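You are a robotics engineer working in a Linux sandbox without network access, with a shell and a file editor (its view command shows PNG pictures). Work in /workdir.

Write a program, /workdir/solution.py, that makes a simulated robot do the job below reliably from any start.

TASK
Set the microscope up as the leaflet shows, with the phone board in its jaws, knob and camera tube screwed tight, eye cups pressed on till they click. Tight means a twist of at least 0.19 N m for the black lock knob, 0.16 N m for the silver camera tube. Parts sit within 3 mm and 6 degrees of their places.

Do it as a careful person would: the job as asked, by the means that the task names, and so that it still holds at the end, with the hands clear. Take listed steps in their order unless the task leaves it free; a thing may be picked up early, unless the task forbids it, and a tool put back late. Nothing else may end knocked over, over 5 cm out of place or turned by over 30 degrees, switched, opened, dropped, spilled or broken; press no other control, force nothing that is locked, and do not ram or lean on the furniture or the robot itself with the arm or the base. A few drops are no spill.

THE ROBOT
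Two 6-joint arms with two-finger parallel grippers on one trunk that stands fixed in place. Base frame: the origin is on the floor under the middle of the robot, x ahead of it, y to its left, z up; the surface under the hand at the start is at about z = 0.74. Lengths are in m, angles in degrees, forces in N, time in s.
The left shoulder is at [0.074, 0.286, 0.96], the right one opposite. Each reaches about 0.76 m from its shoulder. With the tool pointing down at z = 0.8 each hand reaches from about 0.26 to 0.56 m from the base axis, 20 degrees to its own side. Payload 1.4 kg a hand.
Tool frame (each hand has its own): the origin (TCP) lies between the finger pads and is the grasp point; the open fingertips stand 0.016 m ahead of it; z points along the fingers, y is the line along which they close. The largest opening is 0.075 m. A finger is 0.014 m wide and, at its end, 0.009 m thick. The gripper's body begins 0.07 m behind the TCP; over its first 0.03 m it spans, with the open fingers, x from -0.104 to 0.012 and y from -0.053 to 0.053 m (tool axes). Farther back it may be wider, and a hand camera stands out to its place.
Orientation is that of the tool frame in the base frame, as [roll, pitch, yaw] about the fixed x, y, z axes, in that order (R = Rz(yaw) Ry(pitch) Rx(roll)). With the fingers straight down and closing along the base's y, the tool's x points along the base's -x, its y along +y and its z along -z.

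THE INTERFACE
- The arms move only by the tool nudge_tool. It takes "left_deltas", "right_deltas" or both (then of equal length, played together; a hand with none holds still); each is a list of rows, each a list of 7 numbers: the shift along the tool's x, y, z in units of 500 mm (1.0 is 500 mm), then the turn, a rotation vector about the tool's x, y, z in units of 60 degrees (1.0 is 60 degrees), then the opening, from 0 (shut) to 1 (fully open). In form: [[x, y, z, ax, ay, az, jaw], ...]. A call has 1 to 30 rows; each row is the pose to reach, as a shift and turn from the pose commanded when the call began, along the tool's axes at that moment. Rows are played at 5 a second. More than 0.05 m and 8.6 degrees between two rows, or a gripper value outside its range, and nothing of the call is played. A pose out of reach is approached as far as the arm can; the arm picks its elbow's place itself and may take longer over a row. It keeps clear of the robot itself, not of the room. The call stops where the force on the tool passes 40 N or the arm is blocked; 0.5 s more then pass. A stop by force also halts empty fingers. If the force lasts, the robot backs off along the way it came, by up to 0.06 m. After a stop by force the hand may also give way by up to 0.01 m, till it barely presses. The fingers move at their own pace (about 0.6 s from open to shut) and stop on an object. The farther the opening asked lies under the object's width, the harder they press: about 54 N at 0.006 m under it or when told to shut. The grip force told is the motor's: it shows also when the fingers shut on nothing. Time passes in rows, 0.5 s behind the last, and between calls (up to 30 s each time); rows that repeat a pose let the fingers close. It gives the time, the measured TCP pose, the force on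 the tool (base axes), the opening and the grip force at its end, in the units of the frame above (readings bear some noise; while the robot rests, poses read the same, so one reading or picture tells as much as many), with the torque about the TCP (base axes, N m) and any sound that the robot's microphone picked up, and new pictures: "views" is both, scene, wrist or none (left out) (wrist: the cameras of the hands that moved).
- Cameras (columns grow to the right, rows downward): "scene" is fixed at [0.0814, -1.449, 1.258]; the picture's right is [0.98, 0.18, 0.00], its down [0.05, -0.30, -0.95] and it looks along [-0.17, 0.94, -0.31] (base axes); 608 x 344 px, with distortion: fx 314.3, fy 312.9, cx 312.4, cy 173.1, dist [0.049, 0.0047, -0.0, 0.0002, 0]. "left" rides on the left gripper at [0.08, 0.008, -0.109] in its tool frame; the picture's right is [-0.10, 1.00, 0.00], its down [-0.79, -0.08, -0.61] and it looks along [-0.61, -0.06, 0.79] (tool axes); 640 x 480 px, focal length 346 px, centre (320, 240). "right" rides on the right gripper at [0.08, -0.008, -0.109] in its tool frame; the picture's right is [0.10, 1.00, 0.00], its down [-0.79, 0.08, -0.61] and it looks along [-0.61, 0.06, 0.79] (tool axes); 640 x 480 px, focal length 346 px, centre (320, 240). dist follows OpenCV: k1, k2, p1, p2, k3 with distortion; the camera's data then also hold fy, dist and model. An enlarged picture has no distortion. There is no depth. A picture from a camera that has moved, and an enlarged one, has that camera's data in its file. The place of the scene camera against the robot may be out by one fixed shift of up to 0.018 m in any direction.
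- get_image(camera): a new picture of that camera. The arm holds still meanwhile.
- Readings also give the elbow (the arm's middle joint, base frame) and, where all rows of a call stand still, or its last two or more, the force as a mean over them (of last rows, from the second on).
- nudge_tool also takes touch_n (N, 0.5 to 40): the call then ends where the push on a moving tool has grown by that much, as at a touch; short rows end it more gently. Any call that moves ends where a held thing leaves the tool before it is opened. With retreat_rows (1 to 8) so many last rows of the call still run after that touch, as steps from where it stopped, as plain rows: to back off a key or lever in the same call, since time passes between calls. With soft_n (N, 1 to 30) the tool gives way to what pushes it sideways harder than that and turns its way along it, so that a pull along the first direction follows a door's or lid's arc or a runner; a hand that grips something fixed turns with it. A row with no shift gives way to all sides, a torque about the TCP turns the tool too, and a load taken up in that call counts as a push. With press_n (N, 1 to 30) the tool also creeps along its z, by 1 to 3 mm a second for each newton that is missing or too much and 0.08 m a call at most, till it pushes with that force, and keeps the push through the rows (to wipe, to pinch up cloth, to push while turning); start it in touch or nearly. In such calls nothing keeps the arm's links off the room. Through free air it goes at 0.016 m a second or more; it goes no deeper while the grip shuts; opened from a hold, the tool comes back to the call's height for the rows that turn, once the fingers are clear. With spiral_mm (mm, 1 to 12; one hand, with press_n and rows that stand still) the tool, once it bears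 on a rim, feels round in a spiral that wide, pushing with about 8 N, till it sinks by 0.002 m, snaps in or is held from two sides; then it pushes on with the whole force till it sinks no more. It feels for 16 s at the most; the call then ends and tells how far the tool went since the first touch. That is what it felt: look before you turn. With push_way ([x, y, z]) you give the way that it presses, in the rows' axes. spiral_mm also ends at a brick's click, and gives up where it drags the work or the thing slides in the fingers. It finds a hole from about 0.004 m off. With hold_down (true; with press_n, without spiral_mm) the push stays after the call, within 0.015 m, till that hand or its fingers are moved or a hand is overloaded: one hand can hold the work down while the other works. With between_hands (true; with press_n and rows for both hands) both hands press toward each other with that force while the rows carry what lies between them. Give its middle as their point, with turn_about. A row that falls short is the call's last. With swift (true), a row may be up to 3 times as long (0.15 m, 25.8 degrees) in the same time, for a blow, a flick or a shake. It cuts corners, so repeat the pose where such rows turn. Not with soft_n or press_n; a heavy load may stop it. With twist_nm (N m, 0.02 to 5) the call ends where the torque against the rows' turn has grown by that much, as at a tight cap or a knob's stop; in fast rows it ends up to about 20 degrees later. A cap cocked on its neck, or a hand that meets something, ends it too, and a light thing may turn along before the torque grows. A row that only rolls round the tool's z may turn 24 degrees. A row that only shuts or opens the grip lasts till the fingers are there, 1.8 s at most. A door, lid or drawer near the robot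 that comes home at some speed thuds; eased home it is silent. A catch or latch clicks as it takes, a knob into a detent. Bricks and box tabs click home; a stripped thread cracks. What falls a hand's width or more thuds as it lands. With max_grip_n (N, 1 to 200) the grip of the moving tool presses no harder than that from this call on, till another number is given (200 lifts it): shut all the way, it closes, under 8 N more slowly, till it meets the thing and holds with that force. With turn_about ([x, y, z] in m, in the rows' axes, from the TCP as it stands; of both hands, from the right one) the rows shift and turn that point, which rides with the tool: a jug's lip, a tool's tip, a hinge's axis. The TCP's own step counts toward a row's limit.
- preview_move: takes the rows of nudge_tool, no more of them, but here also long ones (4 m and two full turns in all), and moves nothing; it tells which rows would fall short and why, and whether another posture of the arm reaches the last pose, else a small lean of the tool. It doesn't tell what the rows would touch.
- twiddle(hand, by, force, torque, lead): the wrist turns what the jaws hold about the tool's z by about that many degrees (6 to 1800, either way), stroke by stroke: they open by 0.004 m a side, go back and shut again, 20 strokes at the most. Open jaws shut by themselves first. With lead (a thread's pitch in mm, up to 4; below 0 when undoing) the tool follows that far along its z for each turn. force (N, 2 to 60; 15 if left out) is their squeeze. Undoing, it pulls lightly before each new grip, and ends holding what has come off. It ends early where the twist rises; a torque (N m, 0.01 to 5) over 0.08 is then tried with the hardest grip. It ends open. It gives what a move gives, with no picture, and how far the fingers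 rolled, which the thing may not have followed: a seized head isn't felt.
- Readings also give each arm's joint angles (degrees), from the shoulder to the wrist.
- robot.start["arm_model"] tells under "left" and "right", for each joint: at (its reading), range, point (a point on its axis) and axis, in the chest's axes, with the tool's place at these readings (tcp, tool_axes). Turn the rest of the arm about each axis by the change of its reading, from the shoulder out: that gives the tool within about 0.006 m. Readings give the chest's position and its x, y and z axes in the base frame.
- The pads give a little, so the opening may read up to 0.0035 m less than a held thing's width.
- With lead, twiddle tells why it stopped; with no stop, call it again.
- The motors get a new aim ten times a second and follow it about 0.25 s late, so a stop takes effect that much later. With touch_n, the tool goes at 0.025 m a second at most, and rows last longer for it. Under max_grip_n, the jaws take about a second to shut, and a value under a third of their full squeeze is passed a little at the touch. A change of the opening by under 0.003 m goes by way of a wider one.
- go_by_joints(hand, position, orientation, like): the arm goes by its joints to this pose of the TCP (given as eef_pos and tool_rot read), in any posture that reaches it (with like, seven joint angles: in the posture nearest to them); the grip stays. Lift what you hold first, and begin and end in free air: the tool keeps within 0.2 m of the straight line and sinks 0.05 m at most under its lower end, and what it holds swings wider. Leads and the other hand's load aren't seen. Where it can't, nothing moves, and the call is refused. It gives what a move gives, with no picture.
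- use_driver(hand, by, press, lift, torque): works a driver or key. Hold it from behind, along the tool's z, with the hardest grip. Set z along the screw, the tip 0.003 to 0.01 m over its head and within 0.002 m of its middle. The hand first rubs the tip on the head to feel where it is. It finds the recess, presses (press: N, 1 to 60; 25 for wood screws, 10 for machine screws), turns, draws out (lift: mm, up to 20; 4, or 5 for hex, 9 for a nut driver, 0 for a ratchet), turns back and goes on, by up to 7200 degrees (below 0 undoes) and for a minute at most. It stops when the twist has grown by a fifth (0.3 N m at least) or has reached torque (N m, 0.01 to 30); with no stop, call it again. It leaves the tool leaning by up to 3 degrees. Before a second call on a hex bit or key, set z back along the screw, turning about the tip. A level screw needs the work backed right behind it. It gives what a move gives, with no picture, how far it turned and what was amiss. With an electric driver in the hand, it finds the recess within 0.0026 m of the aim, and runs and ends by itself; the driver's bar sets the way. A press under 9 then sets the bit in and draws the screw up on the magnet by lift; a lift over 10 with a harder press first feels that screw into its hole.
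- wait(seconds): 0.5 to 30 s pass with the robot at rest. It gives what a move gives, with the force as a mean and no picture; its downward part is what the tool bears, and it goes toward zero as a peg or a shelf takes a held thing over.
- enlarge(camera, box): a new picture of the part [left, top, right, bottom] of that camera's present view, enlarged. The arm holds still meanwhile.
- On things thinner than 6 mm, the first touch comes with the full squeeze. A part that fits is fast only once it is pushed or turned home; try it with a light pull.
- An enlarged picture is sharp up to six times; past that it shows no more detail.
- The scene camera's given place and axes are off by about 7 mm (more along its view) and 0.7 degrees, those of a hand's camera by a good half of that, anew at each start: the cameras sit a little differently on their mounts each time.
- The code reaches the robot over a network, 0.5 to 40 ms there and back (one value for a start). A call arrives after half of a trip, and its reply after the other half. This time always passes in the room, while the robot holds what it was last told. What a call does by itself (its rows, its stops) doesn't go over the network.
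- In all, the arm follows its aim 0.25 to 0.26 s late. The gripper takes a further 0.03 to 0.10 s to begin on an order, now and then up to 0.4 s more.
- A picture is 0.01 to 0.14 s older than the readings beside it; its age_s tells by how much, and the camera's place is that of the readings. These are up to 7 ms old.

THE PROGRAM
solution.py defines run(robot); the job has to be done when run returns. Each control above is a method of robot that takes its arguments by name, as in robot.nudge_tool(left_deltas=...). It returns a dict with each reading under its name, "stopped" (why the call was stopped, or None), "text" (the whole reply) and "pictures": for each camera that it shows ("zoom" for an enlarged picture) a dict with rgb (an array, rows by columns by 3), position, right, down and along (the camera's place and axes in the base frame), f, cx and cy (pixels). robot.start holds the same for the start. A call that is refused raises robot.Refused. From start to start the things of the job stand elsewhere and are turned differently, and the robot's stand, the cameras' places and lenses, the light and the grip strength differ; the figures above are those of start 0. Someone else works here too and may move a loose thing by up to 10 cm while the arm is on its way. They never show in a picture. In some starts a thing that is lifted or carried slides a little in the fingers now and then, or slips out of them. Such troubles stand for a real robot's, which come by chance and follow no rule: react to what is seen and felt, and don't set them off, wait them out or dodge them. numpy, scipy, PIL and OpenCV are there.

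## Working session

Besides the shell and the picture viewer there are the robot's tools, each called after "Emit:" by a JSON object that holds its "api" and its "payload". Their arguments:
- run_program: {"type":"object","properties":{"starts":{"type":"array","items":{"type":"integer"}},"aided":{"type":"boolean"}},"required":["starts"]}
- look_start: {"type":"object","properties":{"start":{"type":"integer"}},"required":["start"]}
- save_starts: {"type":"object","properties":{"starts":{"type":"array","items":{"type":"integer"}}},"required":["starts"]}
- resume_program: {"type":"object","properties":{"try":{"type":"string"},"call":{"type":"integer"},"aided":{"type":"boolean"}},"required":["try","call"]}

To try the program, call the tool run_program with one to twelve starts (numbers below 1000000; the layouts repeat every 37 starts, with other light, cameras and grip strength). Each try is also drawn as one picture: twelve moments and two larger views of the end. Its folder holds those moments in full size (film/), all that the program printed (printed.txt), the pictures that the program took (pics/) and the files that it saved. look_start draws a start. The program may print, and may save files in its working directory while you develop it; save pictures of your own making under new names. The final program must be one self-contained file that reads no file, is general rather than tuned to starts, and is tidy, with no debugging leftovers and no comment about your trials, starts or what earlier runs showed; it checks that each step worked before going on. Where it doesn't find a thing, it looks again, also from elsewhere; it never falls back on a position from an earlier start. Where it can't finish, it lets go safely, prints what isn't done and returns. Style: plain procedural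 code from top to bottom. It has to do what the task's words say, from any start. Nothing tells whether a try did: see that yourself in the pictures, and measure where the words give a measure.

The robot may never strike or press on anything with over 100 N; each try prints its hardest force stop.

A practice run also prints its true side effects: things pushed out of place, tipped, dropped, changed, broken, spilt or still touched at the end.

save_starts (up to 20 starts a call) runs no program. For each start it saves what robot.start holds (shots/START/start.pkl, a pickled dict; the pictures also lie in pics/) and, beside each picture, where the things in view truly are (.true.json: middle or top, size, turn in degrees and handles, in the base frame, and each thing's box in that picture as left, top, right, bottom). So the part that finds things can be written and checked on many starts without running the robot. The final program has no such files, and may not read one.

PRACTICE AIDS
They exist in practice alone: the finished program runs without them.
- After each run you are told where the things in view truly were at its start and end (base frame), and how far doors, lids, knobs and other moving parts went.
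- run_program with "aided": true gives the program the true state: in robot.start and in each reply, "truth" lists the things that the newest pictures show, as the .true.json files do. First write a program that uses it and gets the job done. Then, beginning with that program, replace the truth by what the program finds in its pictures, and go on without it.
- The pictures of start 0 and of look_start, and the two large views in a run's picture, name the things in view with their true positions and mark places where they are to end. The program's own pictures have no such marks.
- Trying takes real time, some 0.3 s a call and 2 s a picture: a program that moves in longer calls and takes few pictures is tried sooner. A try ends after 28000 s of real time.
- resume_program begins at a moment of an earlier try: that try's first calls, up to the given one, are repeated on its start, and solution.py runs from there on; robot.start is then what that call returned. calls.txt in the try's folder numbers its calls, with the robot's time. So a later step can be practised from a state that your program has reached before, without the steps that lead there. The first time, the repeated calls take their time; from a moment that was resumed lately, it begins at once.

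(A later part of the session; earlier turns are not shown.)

View /workdir/tmp/a.png

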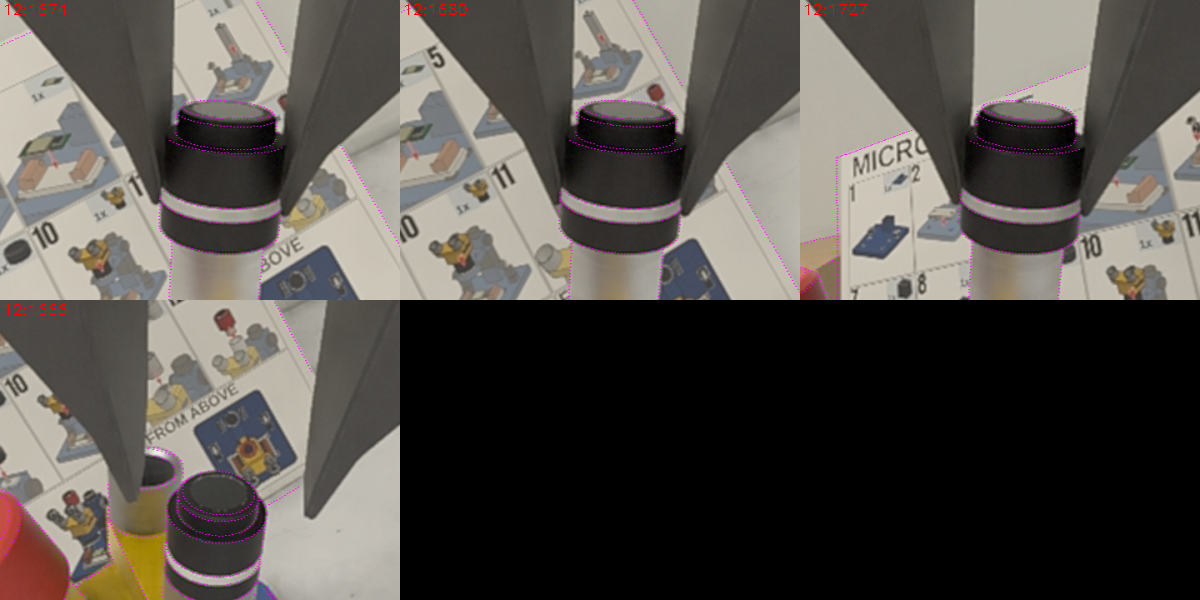

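```bash
cd /workdir && wc -l src/*.py && cat src/80_move.py
```

```text
   164 src/10_math.py
   120 src/20_mesh.py
   118 src/30_parts.py
   105 src/35_kinds.py
   218 src/40_fit.py
   251 src/50_world.py
   419 src/60_search.py
   505 src/70_plan.py
   234 src/80_move.py
   591 src/85_work.py
    95 src/90_run.py
  2820 total


# ----------------------------------------------------------------------------------------------
# Moving: rows are worked out in joint space, with the joints' friction and sag made up for
# ----------------------------------------------------------------------------------------------

SOFTNESS = np.array([0.75, 0.75, 0.75, 5.2, 5.4, 5.7])  # degrees that each joint yields to a N m


class Trouble(Exception):
    """A step did not go as it should."""


def hear(world, reply):
    world["clicked"] |= any(sound in str(reply.get("heard")) for sound in ("snap", "click"))
    for hand in HANDS:
        note_joints(world, hand, joints_for(hand, tool_read(reply, hand)))
        world[hand].update(width=reply[hand + "_width"], torque=np.array(reply[hand + "_wrist_torque"]))
    return reply


def sag_of(world, hand, q):
    """By how many degrees the load in the hand pulls the joints down."""
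    return SOFTNESS * (weight_torques(hand, q, world[hand]["load"]) - weight_torques(hand, q)) + world[hand]["droop"]


def lag_of(world, hand, q):
    """By how many degrees the joints trail their aims; their friction grows with the weight that they bear."""
    torques = np.abs(weight_torques(hand, q, world[hand]["load"]))
    return world[hand]["lag"] + np.array([0, 0.09, 0.1, 0, 0, 0]) * torques


def play(world, hand, aims, **options):
    """Sends the arm through these joint aims, one to a row; gives the last reply."""
    arm = world[hand]
    aims = np.vstack([arm["aim"], np.clip(np.vstack([*aims]), JOINT_LOW - [40, 0, 20, 0, 12, 0], JOINT_HIGH + [40, 0, 0, 0, 12, 0])])
    steps = inverse(forward(hand, aims[:-1])) @ forward(hand, aims[1:])
    pieces = np.int32(np.maximum(norm(steps[:, :3, 3]) / 0.046, angle_of(steps) / 8.2)) + 1
    aims = np.vstack([np.linspace(a, b, n + 1)[1:] for a, b, n in zip(aims, aims[1:], pieces)])
    while len(aims):
        steps = inverse(forward(hand, arm["aim"])) @ forward(hand, aims[:30])
        count = max(1, int(np.cumprod(angle_of(steps) < 150).sum()))
        rows = np.c_[steps[:, :3, 3] / 0.5, Rotation.from_matrix(steps[:, :3, :3]).as_rotvec(degrees=True) / 60,
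                     np.full(len(steps), arm["jaw"])]
        reply = hear(world, world["robot"].nudge_tool(**{hand + "_deltas": rows[:count].tolist()}, **options))
        if reply["stopped"] or "robot's body" in reply["text"]:
            for each in HANDS:
                world[each].update(aim=world[each]["read"] - sag_of(world, each, world[each]["read"]), adrift=True)
            if thing := held_by(world, hand):
                still_held(world, thing)
            break
        arm["aim"], aims = aims[count - 1], aims[count:]
    return reply


def jump(world, hand, q):
    """An absolute move to a posture near by. It sets the arm's aim anew, which is not known after a stop."""
    arm = world[hand]
    aim = q - sag_of(world, hand, q)
    tool = forward(hand, aim)
    try:
        hear(world, world["robot"].go_by_joints(
            hand=hand, position=tool[:3, 3].tolist(), like=np.insert(aim, 2, 0).tolist(),
            orientation=Rotation.from_matrix(tool[:3, :3]).as_euler("xyz", degrees=True).tolist()))
        arm.update(aim=aim, adrift=False)
    except world["robot"].Refused:
        pass


def set_jaws(world, hand, width, **options):
    world[hand]["jaw"] = float(np.clip(width / OPENING, 0, 1))
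    return play(world, hand, [world[hand]["aim"]] * 4, **options)


def travel(world, hand, goal):
    """Goes through free air to a posture, once the other arm is out of the way."""
    arm, other = world[hand], HANDS[hand == "left"]
    if goal is not PARK and np.abs(world[other]["read"] - PARK).max() > 5:
        travel(world, other, PARK)
        world[other]["adrift"] = True
    for attempt in range(3):
        rows = find_route(world, hand, goal)
        if rows is None:
            break
        if arm["adrift"] and len(rows):
            skipped = min(3 * attempt, len(rows) - 1)
            jump(world, hand, rows[skipped] if skipped else arm["read"])
            rows = rows[skipped:]
        rows = np.vstack([arm["read"], rows])
        if len(rows) > 3:
            rows = np.vstack([rows[0], 0.65 * rows[0] + 0.35 * rows[1], rows[1:-1], 0.35 * rows[-2] + 0.65 * rows[-1], rows[-1]])
        ahead = np.diff(rows, axis=0)
        aims = rows[1:] + lag_of(world, hand, goal) * np.clip(ahead / 0.1, -1, 1) * 0.7 - [sag_of(world, hand, q) for q in rows[1:]]
        if len(aims):
            play(world, hand, aims)
        if not arm["adrift"]:
            learn_droop(arm, goal, 1)
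            if np.abs(arm["read"] - goal).max() < 3:
                return
        arm["adrift"] = True
    arm["failures"].append(goal)
    raise Trouble("the arm found no free way")


def run_up(lag, aim, way):
    """Rows that back the joints off and bring them to their aim at a steady pace, which friction upsets least."""
    pace = np.array([0.2, 0.5, 0.5, 0.5, 0.5, 0.5])
    return [aim - way * back for back in [2 * lag + 3.2 * pace] * 2 + [2 * pace, pace, 0]]


def learn_lag(arm, goal, way):
    """After a move through free air: joints that fell short of their goal trail more than was thought."""
    if arm["load"][0] < 0.15:
        arm["lag"] += 0.12 * np.clip(way * (goal - arm["read"]), -0.5, 0.5)
    learn_droop(arm, goal, np.abs(way))


def learn_droop(arm, goal, moved):
    """With a heavy load, what these joints missed their goal by is mostly its doing."""
    mass = arm["load"][0]
    arm["droop"] = np.clip(arm["droop"] + min(mass, 0.5) * moved * (arm["read"] - goal), -4 * mass, 4 * mass)


def leaning_readings(world, hand, tools):
    """The joint readings for tool poses; where the wrist cannot bend far enough, the tool leans about its tip."""
    for _ in range(12):
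        q = reading_for(world, hand, tools)
        excess = np.maximum(q[:, 3] - JOINT_HIGH[3] + 1, 0)
        if excess.max() < 0.3:
            break
        axis = link_frames(hand, q[-1])[3][:3, 1]
        tools = pose(turn(axis, -0.3 * np.minimum(excess, 10))[:, :3, :3] @ tools[:, :3, :3], tools[:, :3, 3])
    return q


def follow(world, hand, tools, from_afar=False, **options):
    """Takes the tool truly through these poses, a row to each after the first."""
    arm, q = world[hand], leaning_readings(world, hand, tools)
    ways = np.sign(np.diff(q, axis=0)) * (np.ptp(q, axis=0) > 0.12)
    sag, lag = sag_of(world, hand, q[-1]), lag_of(world, hand, q[-1])
    lead = [q[0] + ways[0] * lag - sag]
    if from_afar:
        ways = np.where(ways == 0, 1, ways)
        lead = run_up(lag, q[0] + ways[0] * lag - sag, ways[0])
    lead = list(rows_between(hand, arm["aim"], lead[0], 0.02, 5)) + lead[1:]
    reply = play(world, hand, lead + list(q[1:] + ways * lag - sag), **options)
    if from_afar and not arm["load"][0] and not arm["adrift"]:
        learn_lag(arm, q[-1], ways[-1])
    return reply


def glide(world, hand, start, end, pace=0.006, from_afar=False, **options):
    """A straight move of the tool at so many metres a row, which slows down at its end."""
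    twist = to_twist(inverse(start) @ end)
    step = 1 / max(norm(twist[:3]) / pace, np.degrees(norm(twist[3:])) / 3, 1)
    slow = min(step, 0.55 / (np.ptp(reading_for(world, hand, np.array([start, end])), axis=0).max() + 1e-6))
    parts = np.r_[np.linspace(0, 1 - 2 * slow, int(1 / step) + 2), 1 - slow, 1] if slow < 0.25 else np.linspace(0, 1, int(1 / slow) + 2)
    return follow(world, hand, np.array([start @ from_twist(twist * part) for part in parts]), from_afar, **options)


def trim(world, hand, tool):
    """Moves the joints that are farthest from where they should be for this pose."""
    arm = world[hand]
    off = reading_for(world, hand, tool) - arm["read"]
    aim = arm["read"] + (off + np.sign(off) * lag_of(world, hand, arm["read"])) * (np.abs(off) > 0.2) - sag_of(world, hand, arm["read"])
    play(world, hand, [aim - 0.6 * off, aim])


def press(world, hand, touching, point, force):
    """From this posture, in which the tool or its load touches something, presses on a point with a force (N)."""
    torques = np.r_[force, np.cross(point, force)] @ joint_motions(hand, touching)[0]
    aim = touching + SOFTNESS * torques + np.clip(torques / 0.3, -1, 1) * lag_of(world, hand, touching)
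    play(world, hand, np.linspace(world[hand]["aim"], aim - sag_of(world, hand, touching), 4)[1:])


def withdraw(world, hand, way, pace=0.008):
    """A straight move from where the tool stands by this shift in the base frame."""
    tool = tool_of(world, hand)
    return glide(world, hand, tool, pose(None, way) @ tool, pace)


def line_up(world, hand, tool, corners, way, play_left):
    """Sets the other joints so that the shoulder alone will bring these points of the tool to their places.

    Gives the shoulder's reading for that and by how much the points will then miss across the way."""
    arm = world[hand]
    goal = reading_for(world, hand, tool)
    points = apply(tool, corners)
    motions = np.radians(joint_motions(hand, goal)[0])
    slopes = motions[:3] + np.cross(motions[3:].T, points[:, None]).transpose(0, 2, 1)
    centre = slopes.mean(0)
    sides = np.where(np.linalg.solve(motions, np.r_[-way, 0, 0, 0]) < 0, -1.0, 1.0)
    for attempt in range(6):
        off = arm["read"] - goal
        off[1] = 0
        off[1] = -(way @ centre @ off) / (way @ centre[:, 1])
        misses = slopes @ off
        miss = norm(misses - np.outer(misses @ way, way)).max()
        allowed = play_left * (1 + attempt / 6)
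        if (miss < allowed and np.abs(off[3:]).max() < 0.8) or attempt == 5:
            return goal[1] + off[1], miss
        swing = norm(np.moveaxis(slopes - centre, 2, 0)).max(1) * np.abs(off)
        redo = np.r_[[False] * 3, ((swing > 0.5 * allowed) | (np.abs(off) > 0.6))[3:]]
        wrist = off[3:] * ~redo[3:]
        wanted = goal + np.r_[-np.linalg.solve(centre[:, :3], centre[:, 3:] @ wrist), wrist]
        redo[[0, 2]] = np.abs(arm["read"] - wanted)[[0, 2]] * norm(centre.T)[[0, 2]] > 0.35 * allowed
        redo[0] |= not redo.any()
        lag = lag_of(world, hand, goal)
        aim = np.where(redo, wanted + sides * lag, arm["read"]) - sag_of(world, hand, goal)
        play(world, hand, run_up(lag, aim, sides * redo))
        learn_lag(arm, wanted, sides * redo)


def take_view(world, hand):
    arm = world[hand]
    reply = play(world, hand, [arm["aim"]] * 2, views="wrist")
    return dict(make_view(reply["pictures"][hand], camera_of(world, hand)), hand=hand, width=arm["width"], q=arm["read"])


def view_from(world, hand, postures):
    """A list with a picture from the first of these postures that the arm gets to; it is empty if there is none."""
    if len(postures):
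        postures = postures[room_at(world, hand, postures, world[hand]["width"], carried=carried_points(world, hand)) > 0.03]
    for q in postures[:2]:
        try:
            travel(world, hand, q)
            return [take_view(world, hand)]
        except Trouble:
            continue
    return []


def view_of(world, hand, target, *wish):
    return view_from(world, hand, viewpoints(world, hand, target, *wish))
```

```bash
cd /workdir && cat src/85_work.py
```

```text
# ----------------------------------------------------------------------------------------------
# Working: finding, picking up, fitting and checking
# ----------------------------------------------------------------------------------------------

BENCH = ((0.14, 0.76), (-0.66, 0.58))
SURROUNDINGS = ((0.3, 0.95), (-0.5, 0.8))
PARTS = tuple(GRIPS)
# Postures from which the two arms' cameras together see each place on the bench from several sides.
LOOKOUTS = np.array([(-10, -4, 98, 48, 90, 0), (-34, 4, 94, 79, 91, -74), (-6, 18, 85, 74, 108, -96), (10, 26, 63, 80, 91, -108),
                     (39, 41, 43, 80, 93, -91), (43, 10, 86, 79, 86, 16), (25, -16, 106, 82, 96, 18), (10, 7, 94, 81, 111, 110)], float)
# How many millimetres off its aim a part may come down on its place, where that is not one.
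LEEWAY = {"plate": 0.6, "jaw": 0.55, "board": 0.6, "knob": 0.7, "tube": 0.7, "column": 1.5, "sleeve": 1.3, "arm": 1.5, "body": 1.5}
# For the threads: the twist that counts as tight (N m), and how far the part goes down as it is screwed on (mm).
THREADS = {"knob": (0.19, 7), "tube": (0.16, 4)}
STROKE_STEP, SPARE_STEPS = 7.5, 3


def sweep(world, variety=0):
    """Pictures of the whole bench from well above it, with the fingers shut so that they hide less."""
    views = []
    for hand in HANDS:
        for posture in LOOKOUTS if not held_by(world, hand) else ():
            world[hand]["jaw"] = 0.0
            posture = posture + variety * world["dice"].normal(0, [8, 4, 5, 0, 8, 25])
            views += view_from(world, hand, np.clip(posture - np.outer([0, 10, 20], [0, 1, 0, 0, 0, 0]), JOINT_LOW + 4, JOINT_HIGH - 4))
        world[hand]["jaw"] = float(not held_by(world, hand))
    return views


def survey(world):
    """Finds all things, and learns the errors of the arms and cameras on the way."""
    world["floor"] = TABLE + 0.17
    views = sweep(world)
    if not search(world, views, ["base"], BENCH, 0):
        raise Trouble("the base was not found")
    base = present(world, "base")[0]
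    for hand in HANDS[::-1]:
        for aside, tilt, roll in ((0, 10, 80 * SIDE[hand]), (45 * SIDE[hand], 40, 0), (0, 10, -80 * SIDE[hand])):
            for view in view_of(world, hand, middle_of(world, base), 0.33, bearing(hand, middle_of(world, base)) + aside, tilt, roll):
                study_fingers(world, view)
                views.append(view)
    worth = -norm(np.array([v["camera"][:3, 3] for v in views]) - middle_of(world, base))
    review(world, [views[k] for k in np.argsort(-worth)], [base])
    review(world, views, search(world, views, ["tray"], BENCH, 0))
    review(world, views, search(world, views, ["body", "arm"], BENCH))
    find_leaflet(world, views)
    find_table_edge(world, views)
    search(world, views, ["carton", "box"], SURROUNDINGS)
    review(world, views, search(world, views, PARTS, BENCH))
    world["floor"] = TABLE + max([0.07] + [2 * t["shape"]["radius"] for t in world["things"] if t["lost"] and t["kind"] in PARTS])
    for thing in present(world, *PARTS):
        if thing["kind"] in TOP_HEAVY or thing["score"] < 0.45:
            look_closely(world, thing, middle_of(world, thing))
    for thing in world["things"]:
        if thing["lost"] and thing["kind"] in PARTS and not hunt(world, thing, None):
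            raise Trouble(f"the {thing['kind']} was not found")
    world.update({"floor": TABLE, "right end": min(middle_of(world, thing)[1] for thing in present(world)) - 0.01})


def nearest_hand(place):
    return "left" if place[1] > 0 else "right"


def look_round(world, place, distance):
    """Pictures of a place from three sides, one after the other."""
    hand, turned = nearest_hand(place), world["dice"].uniform(-15, 15)
    if held_by(world, hand) and abs(place[1]) < 0.25:
        hand = HANDS[hand == "left"]
    for far, aside, tilt in ((1, 0, 15), (1.15, 50, 32), (1.15, -50, 32)):
        yield from view_of(world, hand, place, far * distance, bearing(hand, place) + aside + turned, tilt)


def seen_anew(world, thing):
    """Looks at a thing from other sides; tells whether it is near where it is believed to be."""
    for k, view in enumerate(look_round(world, middle_of(world, thing), 0.17 + thing["shape"]["radius"])):
        loosen(world, thing, *np.array((2, 3, 3, 3) if thing["on"] else (6, 0.1, 0.1, 3)) * (1 + k / 2))
        if believable(study(world, view, [thing]).get(thing["slot"])):
            return True
    return False


def look_closely(world, thing, place, reach=0.035):
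    """Searches new pictures of a place, so far round it, for a thing; tells whether it was found."""
    views = []
    for view in look_round(world, place, min(0.13 + 1.4 * reach + 2 * thing["shape"]["radius"], 0.42)):
        study(world, view)
        views.append(view)
    thing["lost"] = True
    others = [t for t in world["things"] if t["lost"] and t["kind"] == thing["kind"] and t is not thing]
    region = np.clip(place[:2, None] + [-reach, reach], *np.array(BENCH).T[..., None])
    search(dict(world, things=[t for t in world["things"] if not any(t is other for other in others)]), views, [thing["kind"]], region,
           3 * (thing["kind"] in PARTS))
    if not thing["lost"]:
        review(world, views, [thing])
    return not thing["lost"]


def follow_leads(world, thing):
    """Looks closely at the places that seemed most like a lost thing; tells whether it was at one of them."""
    leads, visited = sorted([lead for lead in world["leads"] if lead[1] == thing["kind"]], key=lambda lead: -lead[0]), []
    world["leads"] = [lead for lead in world["leads"] if lead[1] != thing["kind"]]
    for _, kind, at in leads:
        place = apply(at, thing["shape"]["middle"])
        if len(visited) < 3 and all(norm(place - old) > 0.03 for old in visited) and unclaimed(world, kind, at):
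            visited.append(place)
            if look_closely(world, thing, place):
                return True
    return False


def hunt(world, thing, last):
    """Looks for a lost thing where it last was, if that is known, then round that place, then all over the bench."""
    if last is not None and any(look_closely(world, thing, last, reach) for reach in (0.035, 0.14)):
        return True
    for variety in (0.5, 1):
        if follow_leads(world, thing):
            return True
        views = sweep(world, variety)
        review(world, views, present(world, "base", "tray"))
        for found in search(world, views, [thing["kind"]], BENCH, 2 * (thing["kind"] in PARTS)):
            review(world, views, [found])
            if variety < 1:
                look_closely(world, found, middle_of(world, found))
        if not thing["lost"]:
            return True
    return follow_leads(world, thing)


def find_again(world, thing):
    """Finds a thing that is not where it was believed to be."""
    thing["lost"] = False
    if (thing["on"] or thing["kind"] not in PARTS) and seen_anew(world, thing):
        return
    last, world["leads"] = middle_of(world, thing) * [1, 1, 0] + (TABLE + 0.015) * UP, []
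    thing.update(at=place_of(world, thing), lost=True, on=None, fitted=False)
    floor, world["floor"] = world["floor"], TABLE + (0.27 if thing["kind"] == "base" else max(2 * thing["shape"]["radius"], 0.07))
    try:
        if not hunt(world, thing, last):
            raise Trouble(f"the {thing['kind']} was not found")
    finally:
        world["floor"] = floor


def look_at(world, hand, thing):
    """Takes a picture and learns from it; gives the fit of this thing."""
    return study(world, take_view(world, hand), [thing]).get(thing["slot"])


def grip_spread(thing, *sizes):
    """A covariance, in a held thing's axes, from deviations in mm and degrees along and about the tool's axes."""
    to_own = adjoint(inverse(thing["at"]))
    return to_own @ np.diag(np.r_[np.array(sizes[:3]) * MM, np.radians(sizes[3:])] ** 2) @ to_own.T


def let_go(world, thing, on=None):
    hand = thing["on"]
    hand_over(world, thing, on)
    world[hand].update(load=NO_LOAD, droop=np.zeros(6))
    set_jaws(world, hand, min(thing["width"] + 0.011, OPENING))
    withdraw(world, hand, -BACK_OFF * tool_of(world, hand)[:3, 2])


def still_held(world, thing):
    """Checks the grip by its width; a thing that has gone is given up as lost."""
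    hand = thing["on"]
    if world[hand]["width"] < thing["width"] - 0.006:
        hand_over(world, thing, None)
        world[hand].update(load=NO_LOAD, droop=np.zeros(6))
        thing["lost"] = True
        raise Trouble(f"the {thing['kind']} left the fingers")


def reach_round(world, thing, hand, tool, opening):
    """Brings the open fingers round a thing, as this tool pose has it, after a close look; gives the pose taken."""
    arm, planned = world[hand], tool
    grasp = inverse(place_of(world, thing)) @ tool
    arm["jaw"] = float(opening / OPENING)
    travel(world, hand, reading_for(world, hand, tool @ shift(z=-BACK_OFF)))
    loosen(world, thing, *((0.5, 0.5, 0.3, 1) if thing["on"] else (2, 0.3, 0.3, 3)))
    if belied(look_at(world, hand, thing)):
        thing["lost"] = True
        raise Trouble(f"the {thing['kind']} is not where it was")
    tools = place_of(world, thing) @ likenesses(thing["kind"]) @ grasp
    tool = tools[angle_of(inverse(planned) @ tools).argmin()]
    glide(world, hand, tool @ shift(z=0.008 - BACK_OFF), tool, from_afar=True)
    for slack in (1, 1.3, 2.4):
        off = to_twist(inverse(tool) @ tool_of(world, hand))
        if (np.abs(off[:3]) < slack * np.array([0.002, 0.002, 0.0014])).all():
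            return tool
        if slack > 2 or norm(off[:3]) > 0.008 or arm["adrift"]:
            arm["failures"].append(reading_for(world, hand, tool))
            thing["lost"] = not arm["adrift"]
            withdraw(world, hand, -BACK_OFF * tool[:3, 2])
            raise Trouble(f"the fingers did not get round the {thing['kind']}")
        trim(world, hand, tool)


def pick_up(world, thing, move):
    hand, arm = move["hand"], world[move["hand"]]
    tool = reach_round(world, thing, hand, move["tool"], move["opening"])
    grasp = inverse(place_of(world, thing)) @ tool
    if move["skewed"]:
        skew = inverse(move["square"]) @ move["tool"]
        grasp = grasp @ inverse(skew) @ shift(x=skew[0, 3])
    set_jaws(world, hand, 0, max_grip_n=25 if thing["kind"] == "board" else 200)
    if not -0.0045 < arm["width"] - move["width"] < 0.002:
        set_jaws(world, hand, max(arm["width"] + 0.008, move["opening"]))
        withdraw(world, hand, -BACK_OFF * tool[:3, 2])
        thing["lost"] = True
        raise Trouble(f"the fingers did not close on the {thing['kind']} as they should")
    centred = inverse(grasp @ from_twist(to_twist(inverse(tool) @ tool_of(world, hand)) * [1, 0, 1, 0, 1, 0]))
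    tray = next((tray for tray in present(world, "tray") if thing["sunk"] > 0.002 and (thing["on"] or tray) is tray), None)
    hand_over(world, thing, hand)
    thing.update(width=move["width"], fitted=False, taken=dict(move, tool=tool_of(world, hand), posture=arm["read"]))
    if move["skewed"]:
        thing["at"] = centred
        put_thing(world, thing, centred, grip_spread(thing, 2.5, 0.3, 2.5, 0.6, 7, 0.6), hand)
    else:
        world["spread"][slots(thing), slots(thing)] += grip_spread(thing, 0.6, 3, 0.4, 4, 1.2, 4)
        suppose(world, thing, centred, grip_spread(thing, 30, 0.25, 30, 0.5, 60, 0.5))
    arm["load"] = (KINDS[thing["kind"]][2], *apply(thing["at"], thing["shape"]["centre"]))
    if tray:
        return pull_out(world, thing, tray)
    withdraw(world, hand, move["station"]["way"] * (move["station"]["travel"] + 0.03), 0.006)
    return check_grip(world, thing, fresh=True)


def pull_out(world, thing, tray):
    """Draws a held thing out of its hole, leaning toward the middle of the light tray, which might else hang on it."""
    hand, start, foot = thing["on"], tool_of(world, thing["on"]), place_of(world, thing)[:3, 3]
    axis = np.cross(UP, middle_of(world, tray) - foot)
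    for lean in (2, 4, -2):
        tool = pose(None, foot) @ turn(axis, lean * min(norm(axis) / 0.05, 1)) @ pose(None, -foot) @ start
        follow(world, hand, np.vstack([[start], shift(z=np.arange(0.001, thing["sunk"] + 0.034, 0.005)) @ tool]))
        loosen(world, tray, 1.5, 0.05, 0.05, 1)
        if check_grip(world, thing, tray, fresh=True):
            return
        glide(world, hand, tool_of(world, hand), start)
    let_go(world, thing)
    thing["lost"] = tray["lost"] = True
    raise Trouble(f"the {thing['kind']} sticks in the tray")


def check_grip(world, thing, *others, fresh=False):
    """Sees whether a thing has slid in the fingers, and how far; tells whether the others may be where they are believed."""
    still_held(world, thing)
    view = take_view(world, thing["on"])
    scene = scene_of(world, view, [thing] + [t for t in present(world) if t is not thing])
    wide = grip_spread(thing, 3, 0.3, 3, 0.7, 7, 0.7)
    fit = match(view, scene, 0, wide)
    if fit and fit["fit"] < 0.6:
        farther = match(view, scene, 0, 9 * wide)
        fit = farther if believable(farther) and farther["fit"] > fit["fit"] + 0.15 else fit
    slid = believable(fit) and fit["slid"] > (4 if fresh else 1.3)
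    if slid:
        world["spread"][slots(thing), slots(thing)] += wide * min(fit["slid"] / 6, 3) ** 2
    fits = study(world, view, others + (thing,) * bool(slid or fresh))
    world[thing["on"]]["load"] = (KINDS[thing["kind"]][2], *apply(thing["at"], thing["shape"]["centre"]))
    fits = [fits.get(other["slot"]) for other in others]
    return any(map(believable, fits)) or not any(map(belied, fits))


def foot_of(thing):
    """The corners of the end with which a thing goes into its place, in its own axes."""
    at, form, half, low, _ = thing["shape"]["solids"][0]
    return apply(at, [(x * half[0], y * half[1], low) for x in (-1, 1) for y in (-1, 1)] if form == "square" else [(0, 0, low)])


def height_over(world, thing, seat):
    """How far a thing's foot is above its seat, along the seat's z."""
    return apply(inverse(seat) @ place_of(world, thing), foot_of(thing).mean(0))[2] - foot_of(thing)[0, 2]


def lower_into(world, thing, move):
    """Brings a held thing over its station and puts it in, trying beside its first aim if it meets the rim."""
    hand, stop = move["hand"], move["station"]
    arm, host, depth, way = world[hand], stop["host"], stop["travel"], stop["way"]
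    seat_on_host = inverse(place_of(world, host)) @ move["tool"] @ thing["at"]
    aside = move["tool"][:3, 1]
    onward = np.cross(aside, way)

    def tool_at(height):
        return pose(None, offset) @ place_of(world, host) @ seat_on_host @ shift(z=height) @ inverse(thing["at"])

    def height():
        return height_over(world, thing, place_of(world, host) @ seat_on_host)

    offset = np.zeros(3)
    travel(world, hand, reading_for(world, hand, tool_at(depth + 0.002)) - [0, 1.7, 0, 0, 0, 0])
    world["clicked"] = False
    for attempt, (x, y) in enumerate(((0, 0), (1.2, 0), (-1.2, 0), (0, 0.9), (0, -0.9), (2.4, 0), (-2.4, 0))):
< truncated lines 294-297 >
....3, 0.01, 0.01, 0.2)
            if not check_grip(world, thing, *stack):
                stack[-1]["lost"] = True
                raise Trouble(f"the {stack[-1]['kind']} is not where it was")
        shoulder, _ = line_up(world, hand, tool_at(depth), apply(thing["at"], foot_of(thing)), way, LEEWAY.get(thing["kind"], 1) * MM)
        aim = arm["read"] - sag_of(world, hand, arm["read"])
        steps = np.arange(arm["read"][1], shoulder + 0.5, 0.4)[1:] - arm["read"][1]
        play(world, hand, [aim + np.eye(6)[1] * (lag_of(world, hand, arm["read"])[1] + step) for step in [0, *steps]])
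        glide(world, hand, tool_at(depth - 0.002), tool_at(max(depth - 0.013, -0.006)), 0.003)
        if thing["kind"] == "cup":
            touching = arm["read"]
            for newtons in (7, 11, 16, 22, 3) if height() < 0.005 else ():
                press(world, hand, touching, place_of(world, thing)[:3, 3], -way * (3 if world["clicked"] else newtons))
            if world["clicked"] or height() < 0:
                return True
        elif height() < max(depth - 0.006, 0.3 * depth, 0.0022):
            if depth > 0.007:
                glide(world, hand, tool_at(height() - 0.002), tool_at(-0.006), 0.005)
            if height() < np.clip(0.45 * depth, 0.0022, 0.008):
                return True
        still_held(world, thing)
        glide(world, hand, tool_of(world, hand), tool_at(depth + 0.014))
    arm["failures"].append(arm["read"])
    stack_under(host)[-1]["lost"] = True
    return False


def set_down(world, thing, move):
    """Sets a held thing on the table."""
    hand, seat = move["hand"], move["tool"] @ thing["at"]
    travel(world, hand, reading_for(world, hand, shift(z=0.03) @ move["tool"]))
    check_grip(world, thing)
    tool = seat @ inverse(thing["at"])
    glide(world, hand, shift(z=0.02) @ tool, shift(z=-0.003) @ tool, 0.004, from_afar=True)
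    let_go(world, thing)
    loosen(world, thing, 1.5, 3, 4, 3)
    suppose(world, thing, seat, upright_spread(thing["shape"], seat, 30, 0.3, 0.6, 30))
    thing["left at"] = thing["left at"] + [seat]
    thing.update(sunk=move["station"]["travel"], lost=belied(look_at(world, hand, thing)))


def misfit(thing, seat):
    """How many metres and degrees a thing on its host is from this seat."""
    off = inverse(seat) @ thing["at"]
    middle = thing["shape"]["middle"]
    return norm(apply(off, middle) - middle), angle_of(off @ likenesses(thing["kind"])).min() \
        if KINDS[thing["kind"]][1] != ROUND else angle_between(off[:3, 2], UP)


def seat_stations(world, kind, seats, depth):
    return [station(place_of(world, host) @ at, host, depth, (place_of(world, host) @ at)[:3, 2], twist=30 * (kind in THREADS))
            for host, at in seats]


def put_aside(world, thing, centres, radii):
    """Carries a thing to a free place outside these balls; tells whether there was a way."""
    for _ in range(6):
        goals = [stop for stop in resting_stations(world, thing, 12) if stop["host"] is None and
                 (norm(centres - apply(stop["at"], thing["shape"]["middle"])) - radii).min() > thing["shape"]["radius"] + 0.01]
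        move = next_move(world, thing, goals) if goals else None
        if move is None:
            return False
        carry_out(world, thing, move)
        if any(move["station"] is goal for goal in goals):
            return True
    return False


def release(world, thing):
    """Sets a held thing down wherever that can be done, if need be where it was taken from."""
    world[thing["on"]]["failures"].append(thing["taken"]["posture"])
    if not put_aside(world, thing, np.zeros((1, 3)), 0):
        carry_out(world, thing, thing["taken"])


def lay_down(world, thing):
    """Lowers a held thing straight down till it touches something, and lets go."""
    lowest = apply(place_of(world, thing), thing["shape"]["points"])[:, 2].min()
    tool = tool_of(world, thing["on"])
    glide(world, thing["on"], tool, shift(z=TABLE - lowest) @ tool, touch_n=8)
    let_go(world, thing)


def make_room(world, thing, move):
    """Moves the loose parts away that stand in the way of a pushy plan; tells whether any was moved."""
    parts = [t for t in present(world, *PARTS) if t is not thing and not t["fitted"]]
    blockers, centres, radii = {}, [], []
    for h, hand in enumerate(HANDS):
        if len(links := move["chain"][move["chain"]["hand"] == h]):
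            blockers.update({t["slot"]: t for t in parts
                             if room_prices(without_parts(world, t), thing, hand, move["stops"], links).max() >= NEVER})
            balls = arm_balls(frames_at(world, hand, reading_for(world, hand, links["tool"])), links["opening"])
            centres.append(balls[0].reshape(-1, 3))
            radii.append(np.tile(balls[1], len(links)))
    return any([put_aside(world, other, np.vstack(centres), np.concatenate(radii)) for other in blockers.values()])


def shove(world, thing):
    """Pushes a thing that the fingers cannot get round to where it has more room; tells whether there was a way."""
    plan = None if thing["on"] or thing["shoves"] > 4 else best_shove(world, thing)
    if plan is None:
        return False
    thing["shoves"] += 1
    hand, tool, way = plan
    start = inverse(place_of(world, thing)) @ tool
    world[hand]["jaw"] = 0.0
    travel(world, hand, reading_for(world, hand, shift(z=0.04) @ tool))
    loosen(world, thing, 2, 0.3, 0.3, 3)
    if not belied(look_at(world, hand, thing)):
        tool = pose(None, (place_of(world, thing) @ start)[:3, 3] * [1, 1, 0] + tool[2, 3] * UP) @ pose(tool[:3, :3])
        glide(world, hand, shift(z=0.032) @ tool, tool, from_afar=True)
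        glide(world, hand, tool, pose(None, way) @ tool, 0.004)
        thing["at"] = pose(None, 0.85 * way) @ thing["at"]
        glide(world, hand, tool_of(world, hand), pose(None, 0.04 * UP + 0.85 * way) @ tool)
    thing["lost"] = True
    return True


def stroke_room(world, thing, hand, tools, width):
    """For tool poses round a thing, whether the hand can take each."""
    q = reading_for(world, hand, tools)
    free = slack_of(q) > 3
    if free.any():
        free[free] = room_at(world, hand, q[free], width, thing, far=0.01) > 0.003
    return free


def best_stroke(world, thing, seat):
    """The hand and the tool poses of a long and steady clockwise stroke on a thing at this seat, and where to enter it."""
    grasps, widths, prices = grasps_of(thing["kind"])
    spins, best = turn("z", -np.arange(0, 360, STROKE_STEP)), (0, None, None)
    for k in np.argsort(-np.abs(grasps[:, 2, 2])):
        worth = (0.4 - 0.6 * grasps[k, 2, 2]) * (1 - 0.3 * prices[k])
        for hand in HANDS if grasps[k, 2, 2] < -0.2 and worth * 27 > best[0] else ():
            tools = seat @ spins @ grasps[k]
            free = stroke_room(world, thing, hand, tools, loose_width(widths[k]))
            runs = np.cumprod([np.roll(free, -n) for n in range(27)], 0).sum(0)
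            if worth * runs.max() > best[0] and runs.max() > SPARE_STEPS + 3:
                tools = np.roll(tools, -runs.argmax(), 0)[:runs.max() - SPARE_STEPS]
                entries = shift(z=0.007) @ tools @ shift(z=-BACK_OFF)
                ease = slack_of(reading_for(world, hand, entries)) * stroke_room(world, thing, hand, entries, loose_width(widths[k]))
                if ease.max() > 0:
                    best = worth * runs.max(), hand, tools, ease.argmax()
    if best[1] is None:
        raise Trouble(f"no way was found to turn the {thing['kind']}")
    return best[1:]


def start_thread(world, thing):
    """Turns a held thing that rests on its thread, pressing a little, as far as the hand can go."""
    hand, at = thing["on"], place_of(world, thing)
    tools = at @ shift(z=-0.003) @ turn("z", -np.arange(0, 120, STROKE_STEP)) @ inverse(thing["at"])
    free = stroke_room(world, thing, hand, shift(z=0.003) @ tools, thing["width"])
    follow(world, hand, tools[:max(np.cumprod(free[1:]).sum() + 1, 4)])


def twist_on(world, hand, reply, seat):
    """The torque with which a thing at this seat resists being turned clockwise, with the joints' friction in it."""
    lever = tool_of(world, hand)[:3, 3] - seat[:3, 3]
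    return (reply[hand + "_wrist_torque"] + np.cross(lever, reply[hand + "_force"])) @ seat[:3, 2]


def tighten(world, hand, reply, seat, least):
    """Turns on in small steps till the twist is well over what is asked; tells whether it came to that."""
    arm = world[hand]
    for _ in range(round(SPARE_STEPS * STROKE_STEP / 1.5)):
        if twist_on(world, hand, reply, seat) > least + 0.25:
            return True
        tool = tool_of(world, hand)
        step = np.diff(reading_for(world, hand, np.array([tool, seat @ turn("z", -1.5) @ inverse(seat) @ tool])), axis=0)[0]
        reply = play(world, hand, [arm["aim"] + step / 2, arm["aim"] + step])
    return twist_on(world, hand, reply, seat) > least + 0.2


def screw_home(world, thing, seat):
    """Screws a thing that sits on its thread down to this pose on its host, stroke by stroke, till it is tight."""
    host, width, least = thing["on"], GRIPS[thing["kind"]][0][1] * MM, THREADS[thing["kind"]][0]
    hand, tools, entry = best_stroke(world, thing, place_of(world, host) @ seat)
    stroke = inverse(place_of(world, host) @ seat) @ tools
    arm, tight, away = world[hand], False, True
    for strokes_left in range(int(10 * 360 / STROKE_STEP / (len(tools) - 1)), -1, -1):
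        if away:
            reach_round(world, thing, hand, shift(z=thing["at"][2, 3] - seat[2, 3]) @ tools[entry], loose_width(width))
        home = place_of(world, host) @ seat
        tools = home @ stroke
        glide_round(world, hand, tools, 0)
        set_jaws(world, hand, 0, max_grip_n=200)
        gripped = abs(arm["width"] - width) < 0.003
        if gripped:
            reply = follow(world, hand, tools, twist_nm=0.33)
            if reply["stopped"] or twist_on(world, hand, reply, home) > 0.25:
                tight = tighten(world, hand, reply, home, least)
        away = tight or arm["adrift"] or not gripped or not strokes_left
        set_jaws(world, hand, loose_width(width))
        if away:
            glide_round(world, hand, tools, entry)
            withdraw(world, hand, -BACK_OFF * tool_of(world, hand)[:3, 2])
            put_thing(world, thing, seat @ mm(z=3 * (not tight)), spread_of(1, 3, 2, 2), host)
        if tight:
            return check_place(world, thing, hand)
    raise Trouble(f"the {thing['kind']} does not get tight")


def glide_round(world, hand, tools, last):
    """Follows a row of tool poses from the one that the tool is nearest to up to the one with this number."""
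    first = angle_of(inverse(tool_of(world, hand)) @ tools).argmin()
    if first != last:
        follow(world, hand, tools[np.linspace(first, last, abs(first - last) + 1).astype(int)])


def check_place(world, thing, hand):
    """Looks at a thing that has just been let go."""
    thing["lost"] = not (believable(look_at(world, hand, thing)) or seen_anew(world, thing))


def carry_out(world, thing, move):
    """Picks a thing up, or leaves it at a station, as the move says."""
    stop = move["station"]
    if thing["on"] not in HANDS:
        pick_up(world, thing, move)
    elif stop["host"] is None:
        set_down(world, thing, move)
    elif lower_into(world, thing, move):
        if thing["kind"] in THREADS:
            start_thread(world, thing)
        let_go(world, thing, stop["host"])
        put_thing(world, thing, inverse(place_of(world, stop["host"])) @ stop["at"],
                  spread_of(1, 5 if stop["host"]["kind"] == "tray" else 1.5, 2, 2), stop["host"])
        thing["sunk"] = stop["travel"]
        check_place(world, thing, move["hand"])
    else:
        raise Trouble(f"the {thing['kind']} did not go in")


def sits_at(world, thing, host, seat):
    """Whether a thing is at this seat; one with a thread may be anywhere along it."""
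    if thing["lost"] or thing["on"] is not host:
        return False
    if thing["kind"] in THREADS:
        gap, angle = misfit(thing, seat @ shift(z=(inverse(seat) @ thing["at"])[2, 3]))
        return gap < 0.003 and angle < 6
    gap, angle = misfit(thing, seat)
    return gap < (0.0012 if thing["kind"] == "cup" and not world["clicked"] else 0.002) and angle < 4


def make_fast(world, thing, seat):
    """Tightens a thing that is at its seat, if it has a thread, and counts it as fitted."""
    if thing["kind"] in THREADS:
        seat = seat @ mm(z=-THREADS[thing["kind"]][1])
        screw_home(world, thing, seat)
        if thing["lost"] or misfit(thing, seat)[0] > 0.003:
            raise Trouble(f"the {thing['kind']} is tight but not home")
    suppose(world, thing, seat, spread_of(0.3, 0.2, 0.3, 0.4))
    thing["fitted"] = True


def change_seats(world, thing, seats, depth):
    """If a part can get only to the seat that its twin has, moves the twin on to the free one; tells whether it did."""
    for twin in present(world, thing["kind"]):
        if twin["fitted"] and thing["kind"] in TOP_HEAVY:
            emptied = dict(world, things=[t for t in world["things"] if t is not twin])
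            if next_move(emptied, thing, seat_stations(world, thing["kind"], [(twin["on"], twin["at"])], depth)) and \
                    next_move(world, twin, seat_stations(world, thing["kind"], seats, depth)):
                twin["fitted"] = False
                fit_one(world, [twin], seats, depth)
                return True
    return False


def fit_one(world, parts, seats, depth):
    """Brings one of these parts to one of these seats, each a host and a pose on it, or clears the way for that."""
    for _ in range(24):
        for thing in [*things_of(world, "base", "tray"), *parts]:
            if thing["lost"]:
                find_again(world, thing)
        for thing, (host, seat) in itertools.product(parts, seats):
            if sits_at(world, thing, host, seat):
                return make_fast(world, thing, seat)
        goals = seat_stations(world, parts[0]["kind"], seats, depth)
        parts, moves = [t for t in parts if t["on"] in HANDS] or parts, []
        for thing in parts:
            if not any(move["price"] < 6 for _, move in moves) and (move := next_move(world, thing, goals)):
                moves.append((thing, move))
        if moves:
            thing, move = min(moves, key=lambda pair: pair[1]["price"])
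            carry_out(world, thing, move)
            parts = [thing]
        elif parts[0]["on"] in HANDS:
            release(world, parts[0])
        elif change_seats(world, parts[0], seats, depth):
            return None
        elif not any((move := next_move(world, thing, goals, pushy=True)) and make_room(world, thing, move) or shove(world, thing)
                     for thing in parts):
            raise Trouble(f"no way was found to bring the {parts[0]['kind']} to its place")
    raise Trouble(f"the {parts[0]['kind']} did not get to its place")
```

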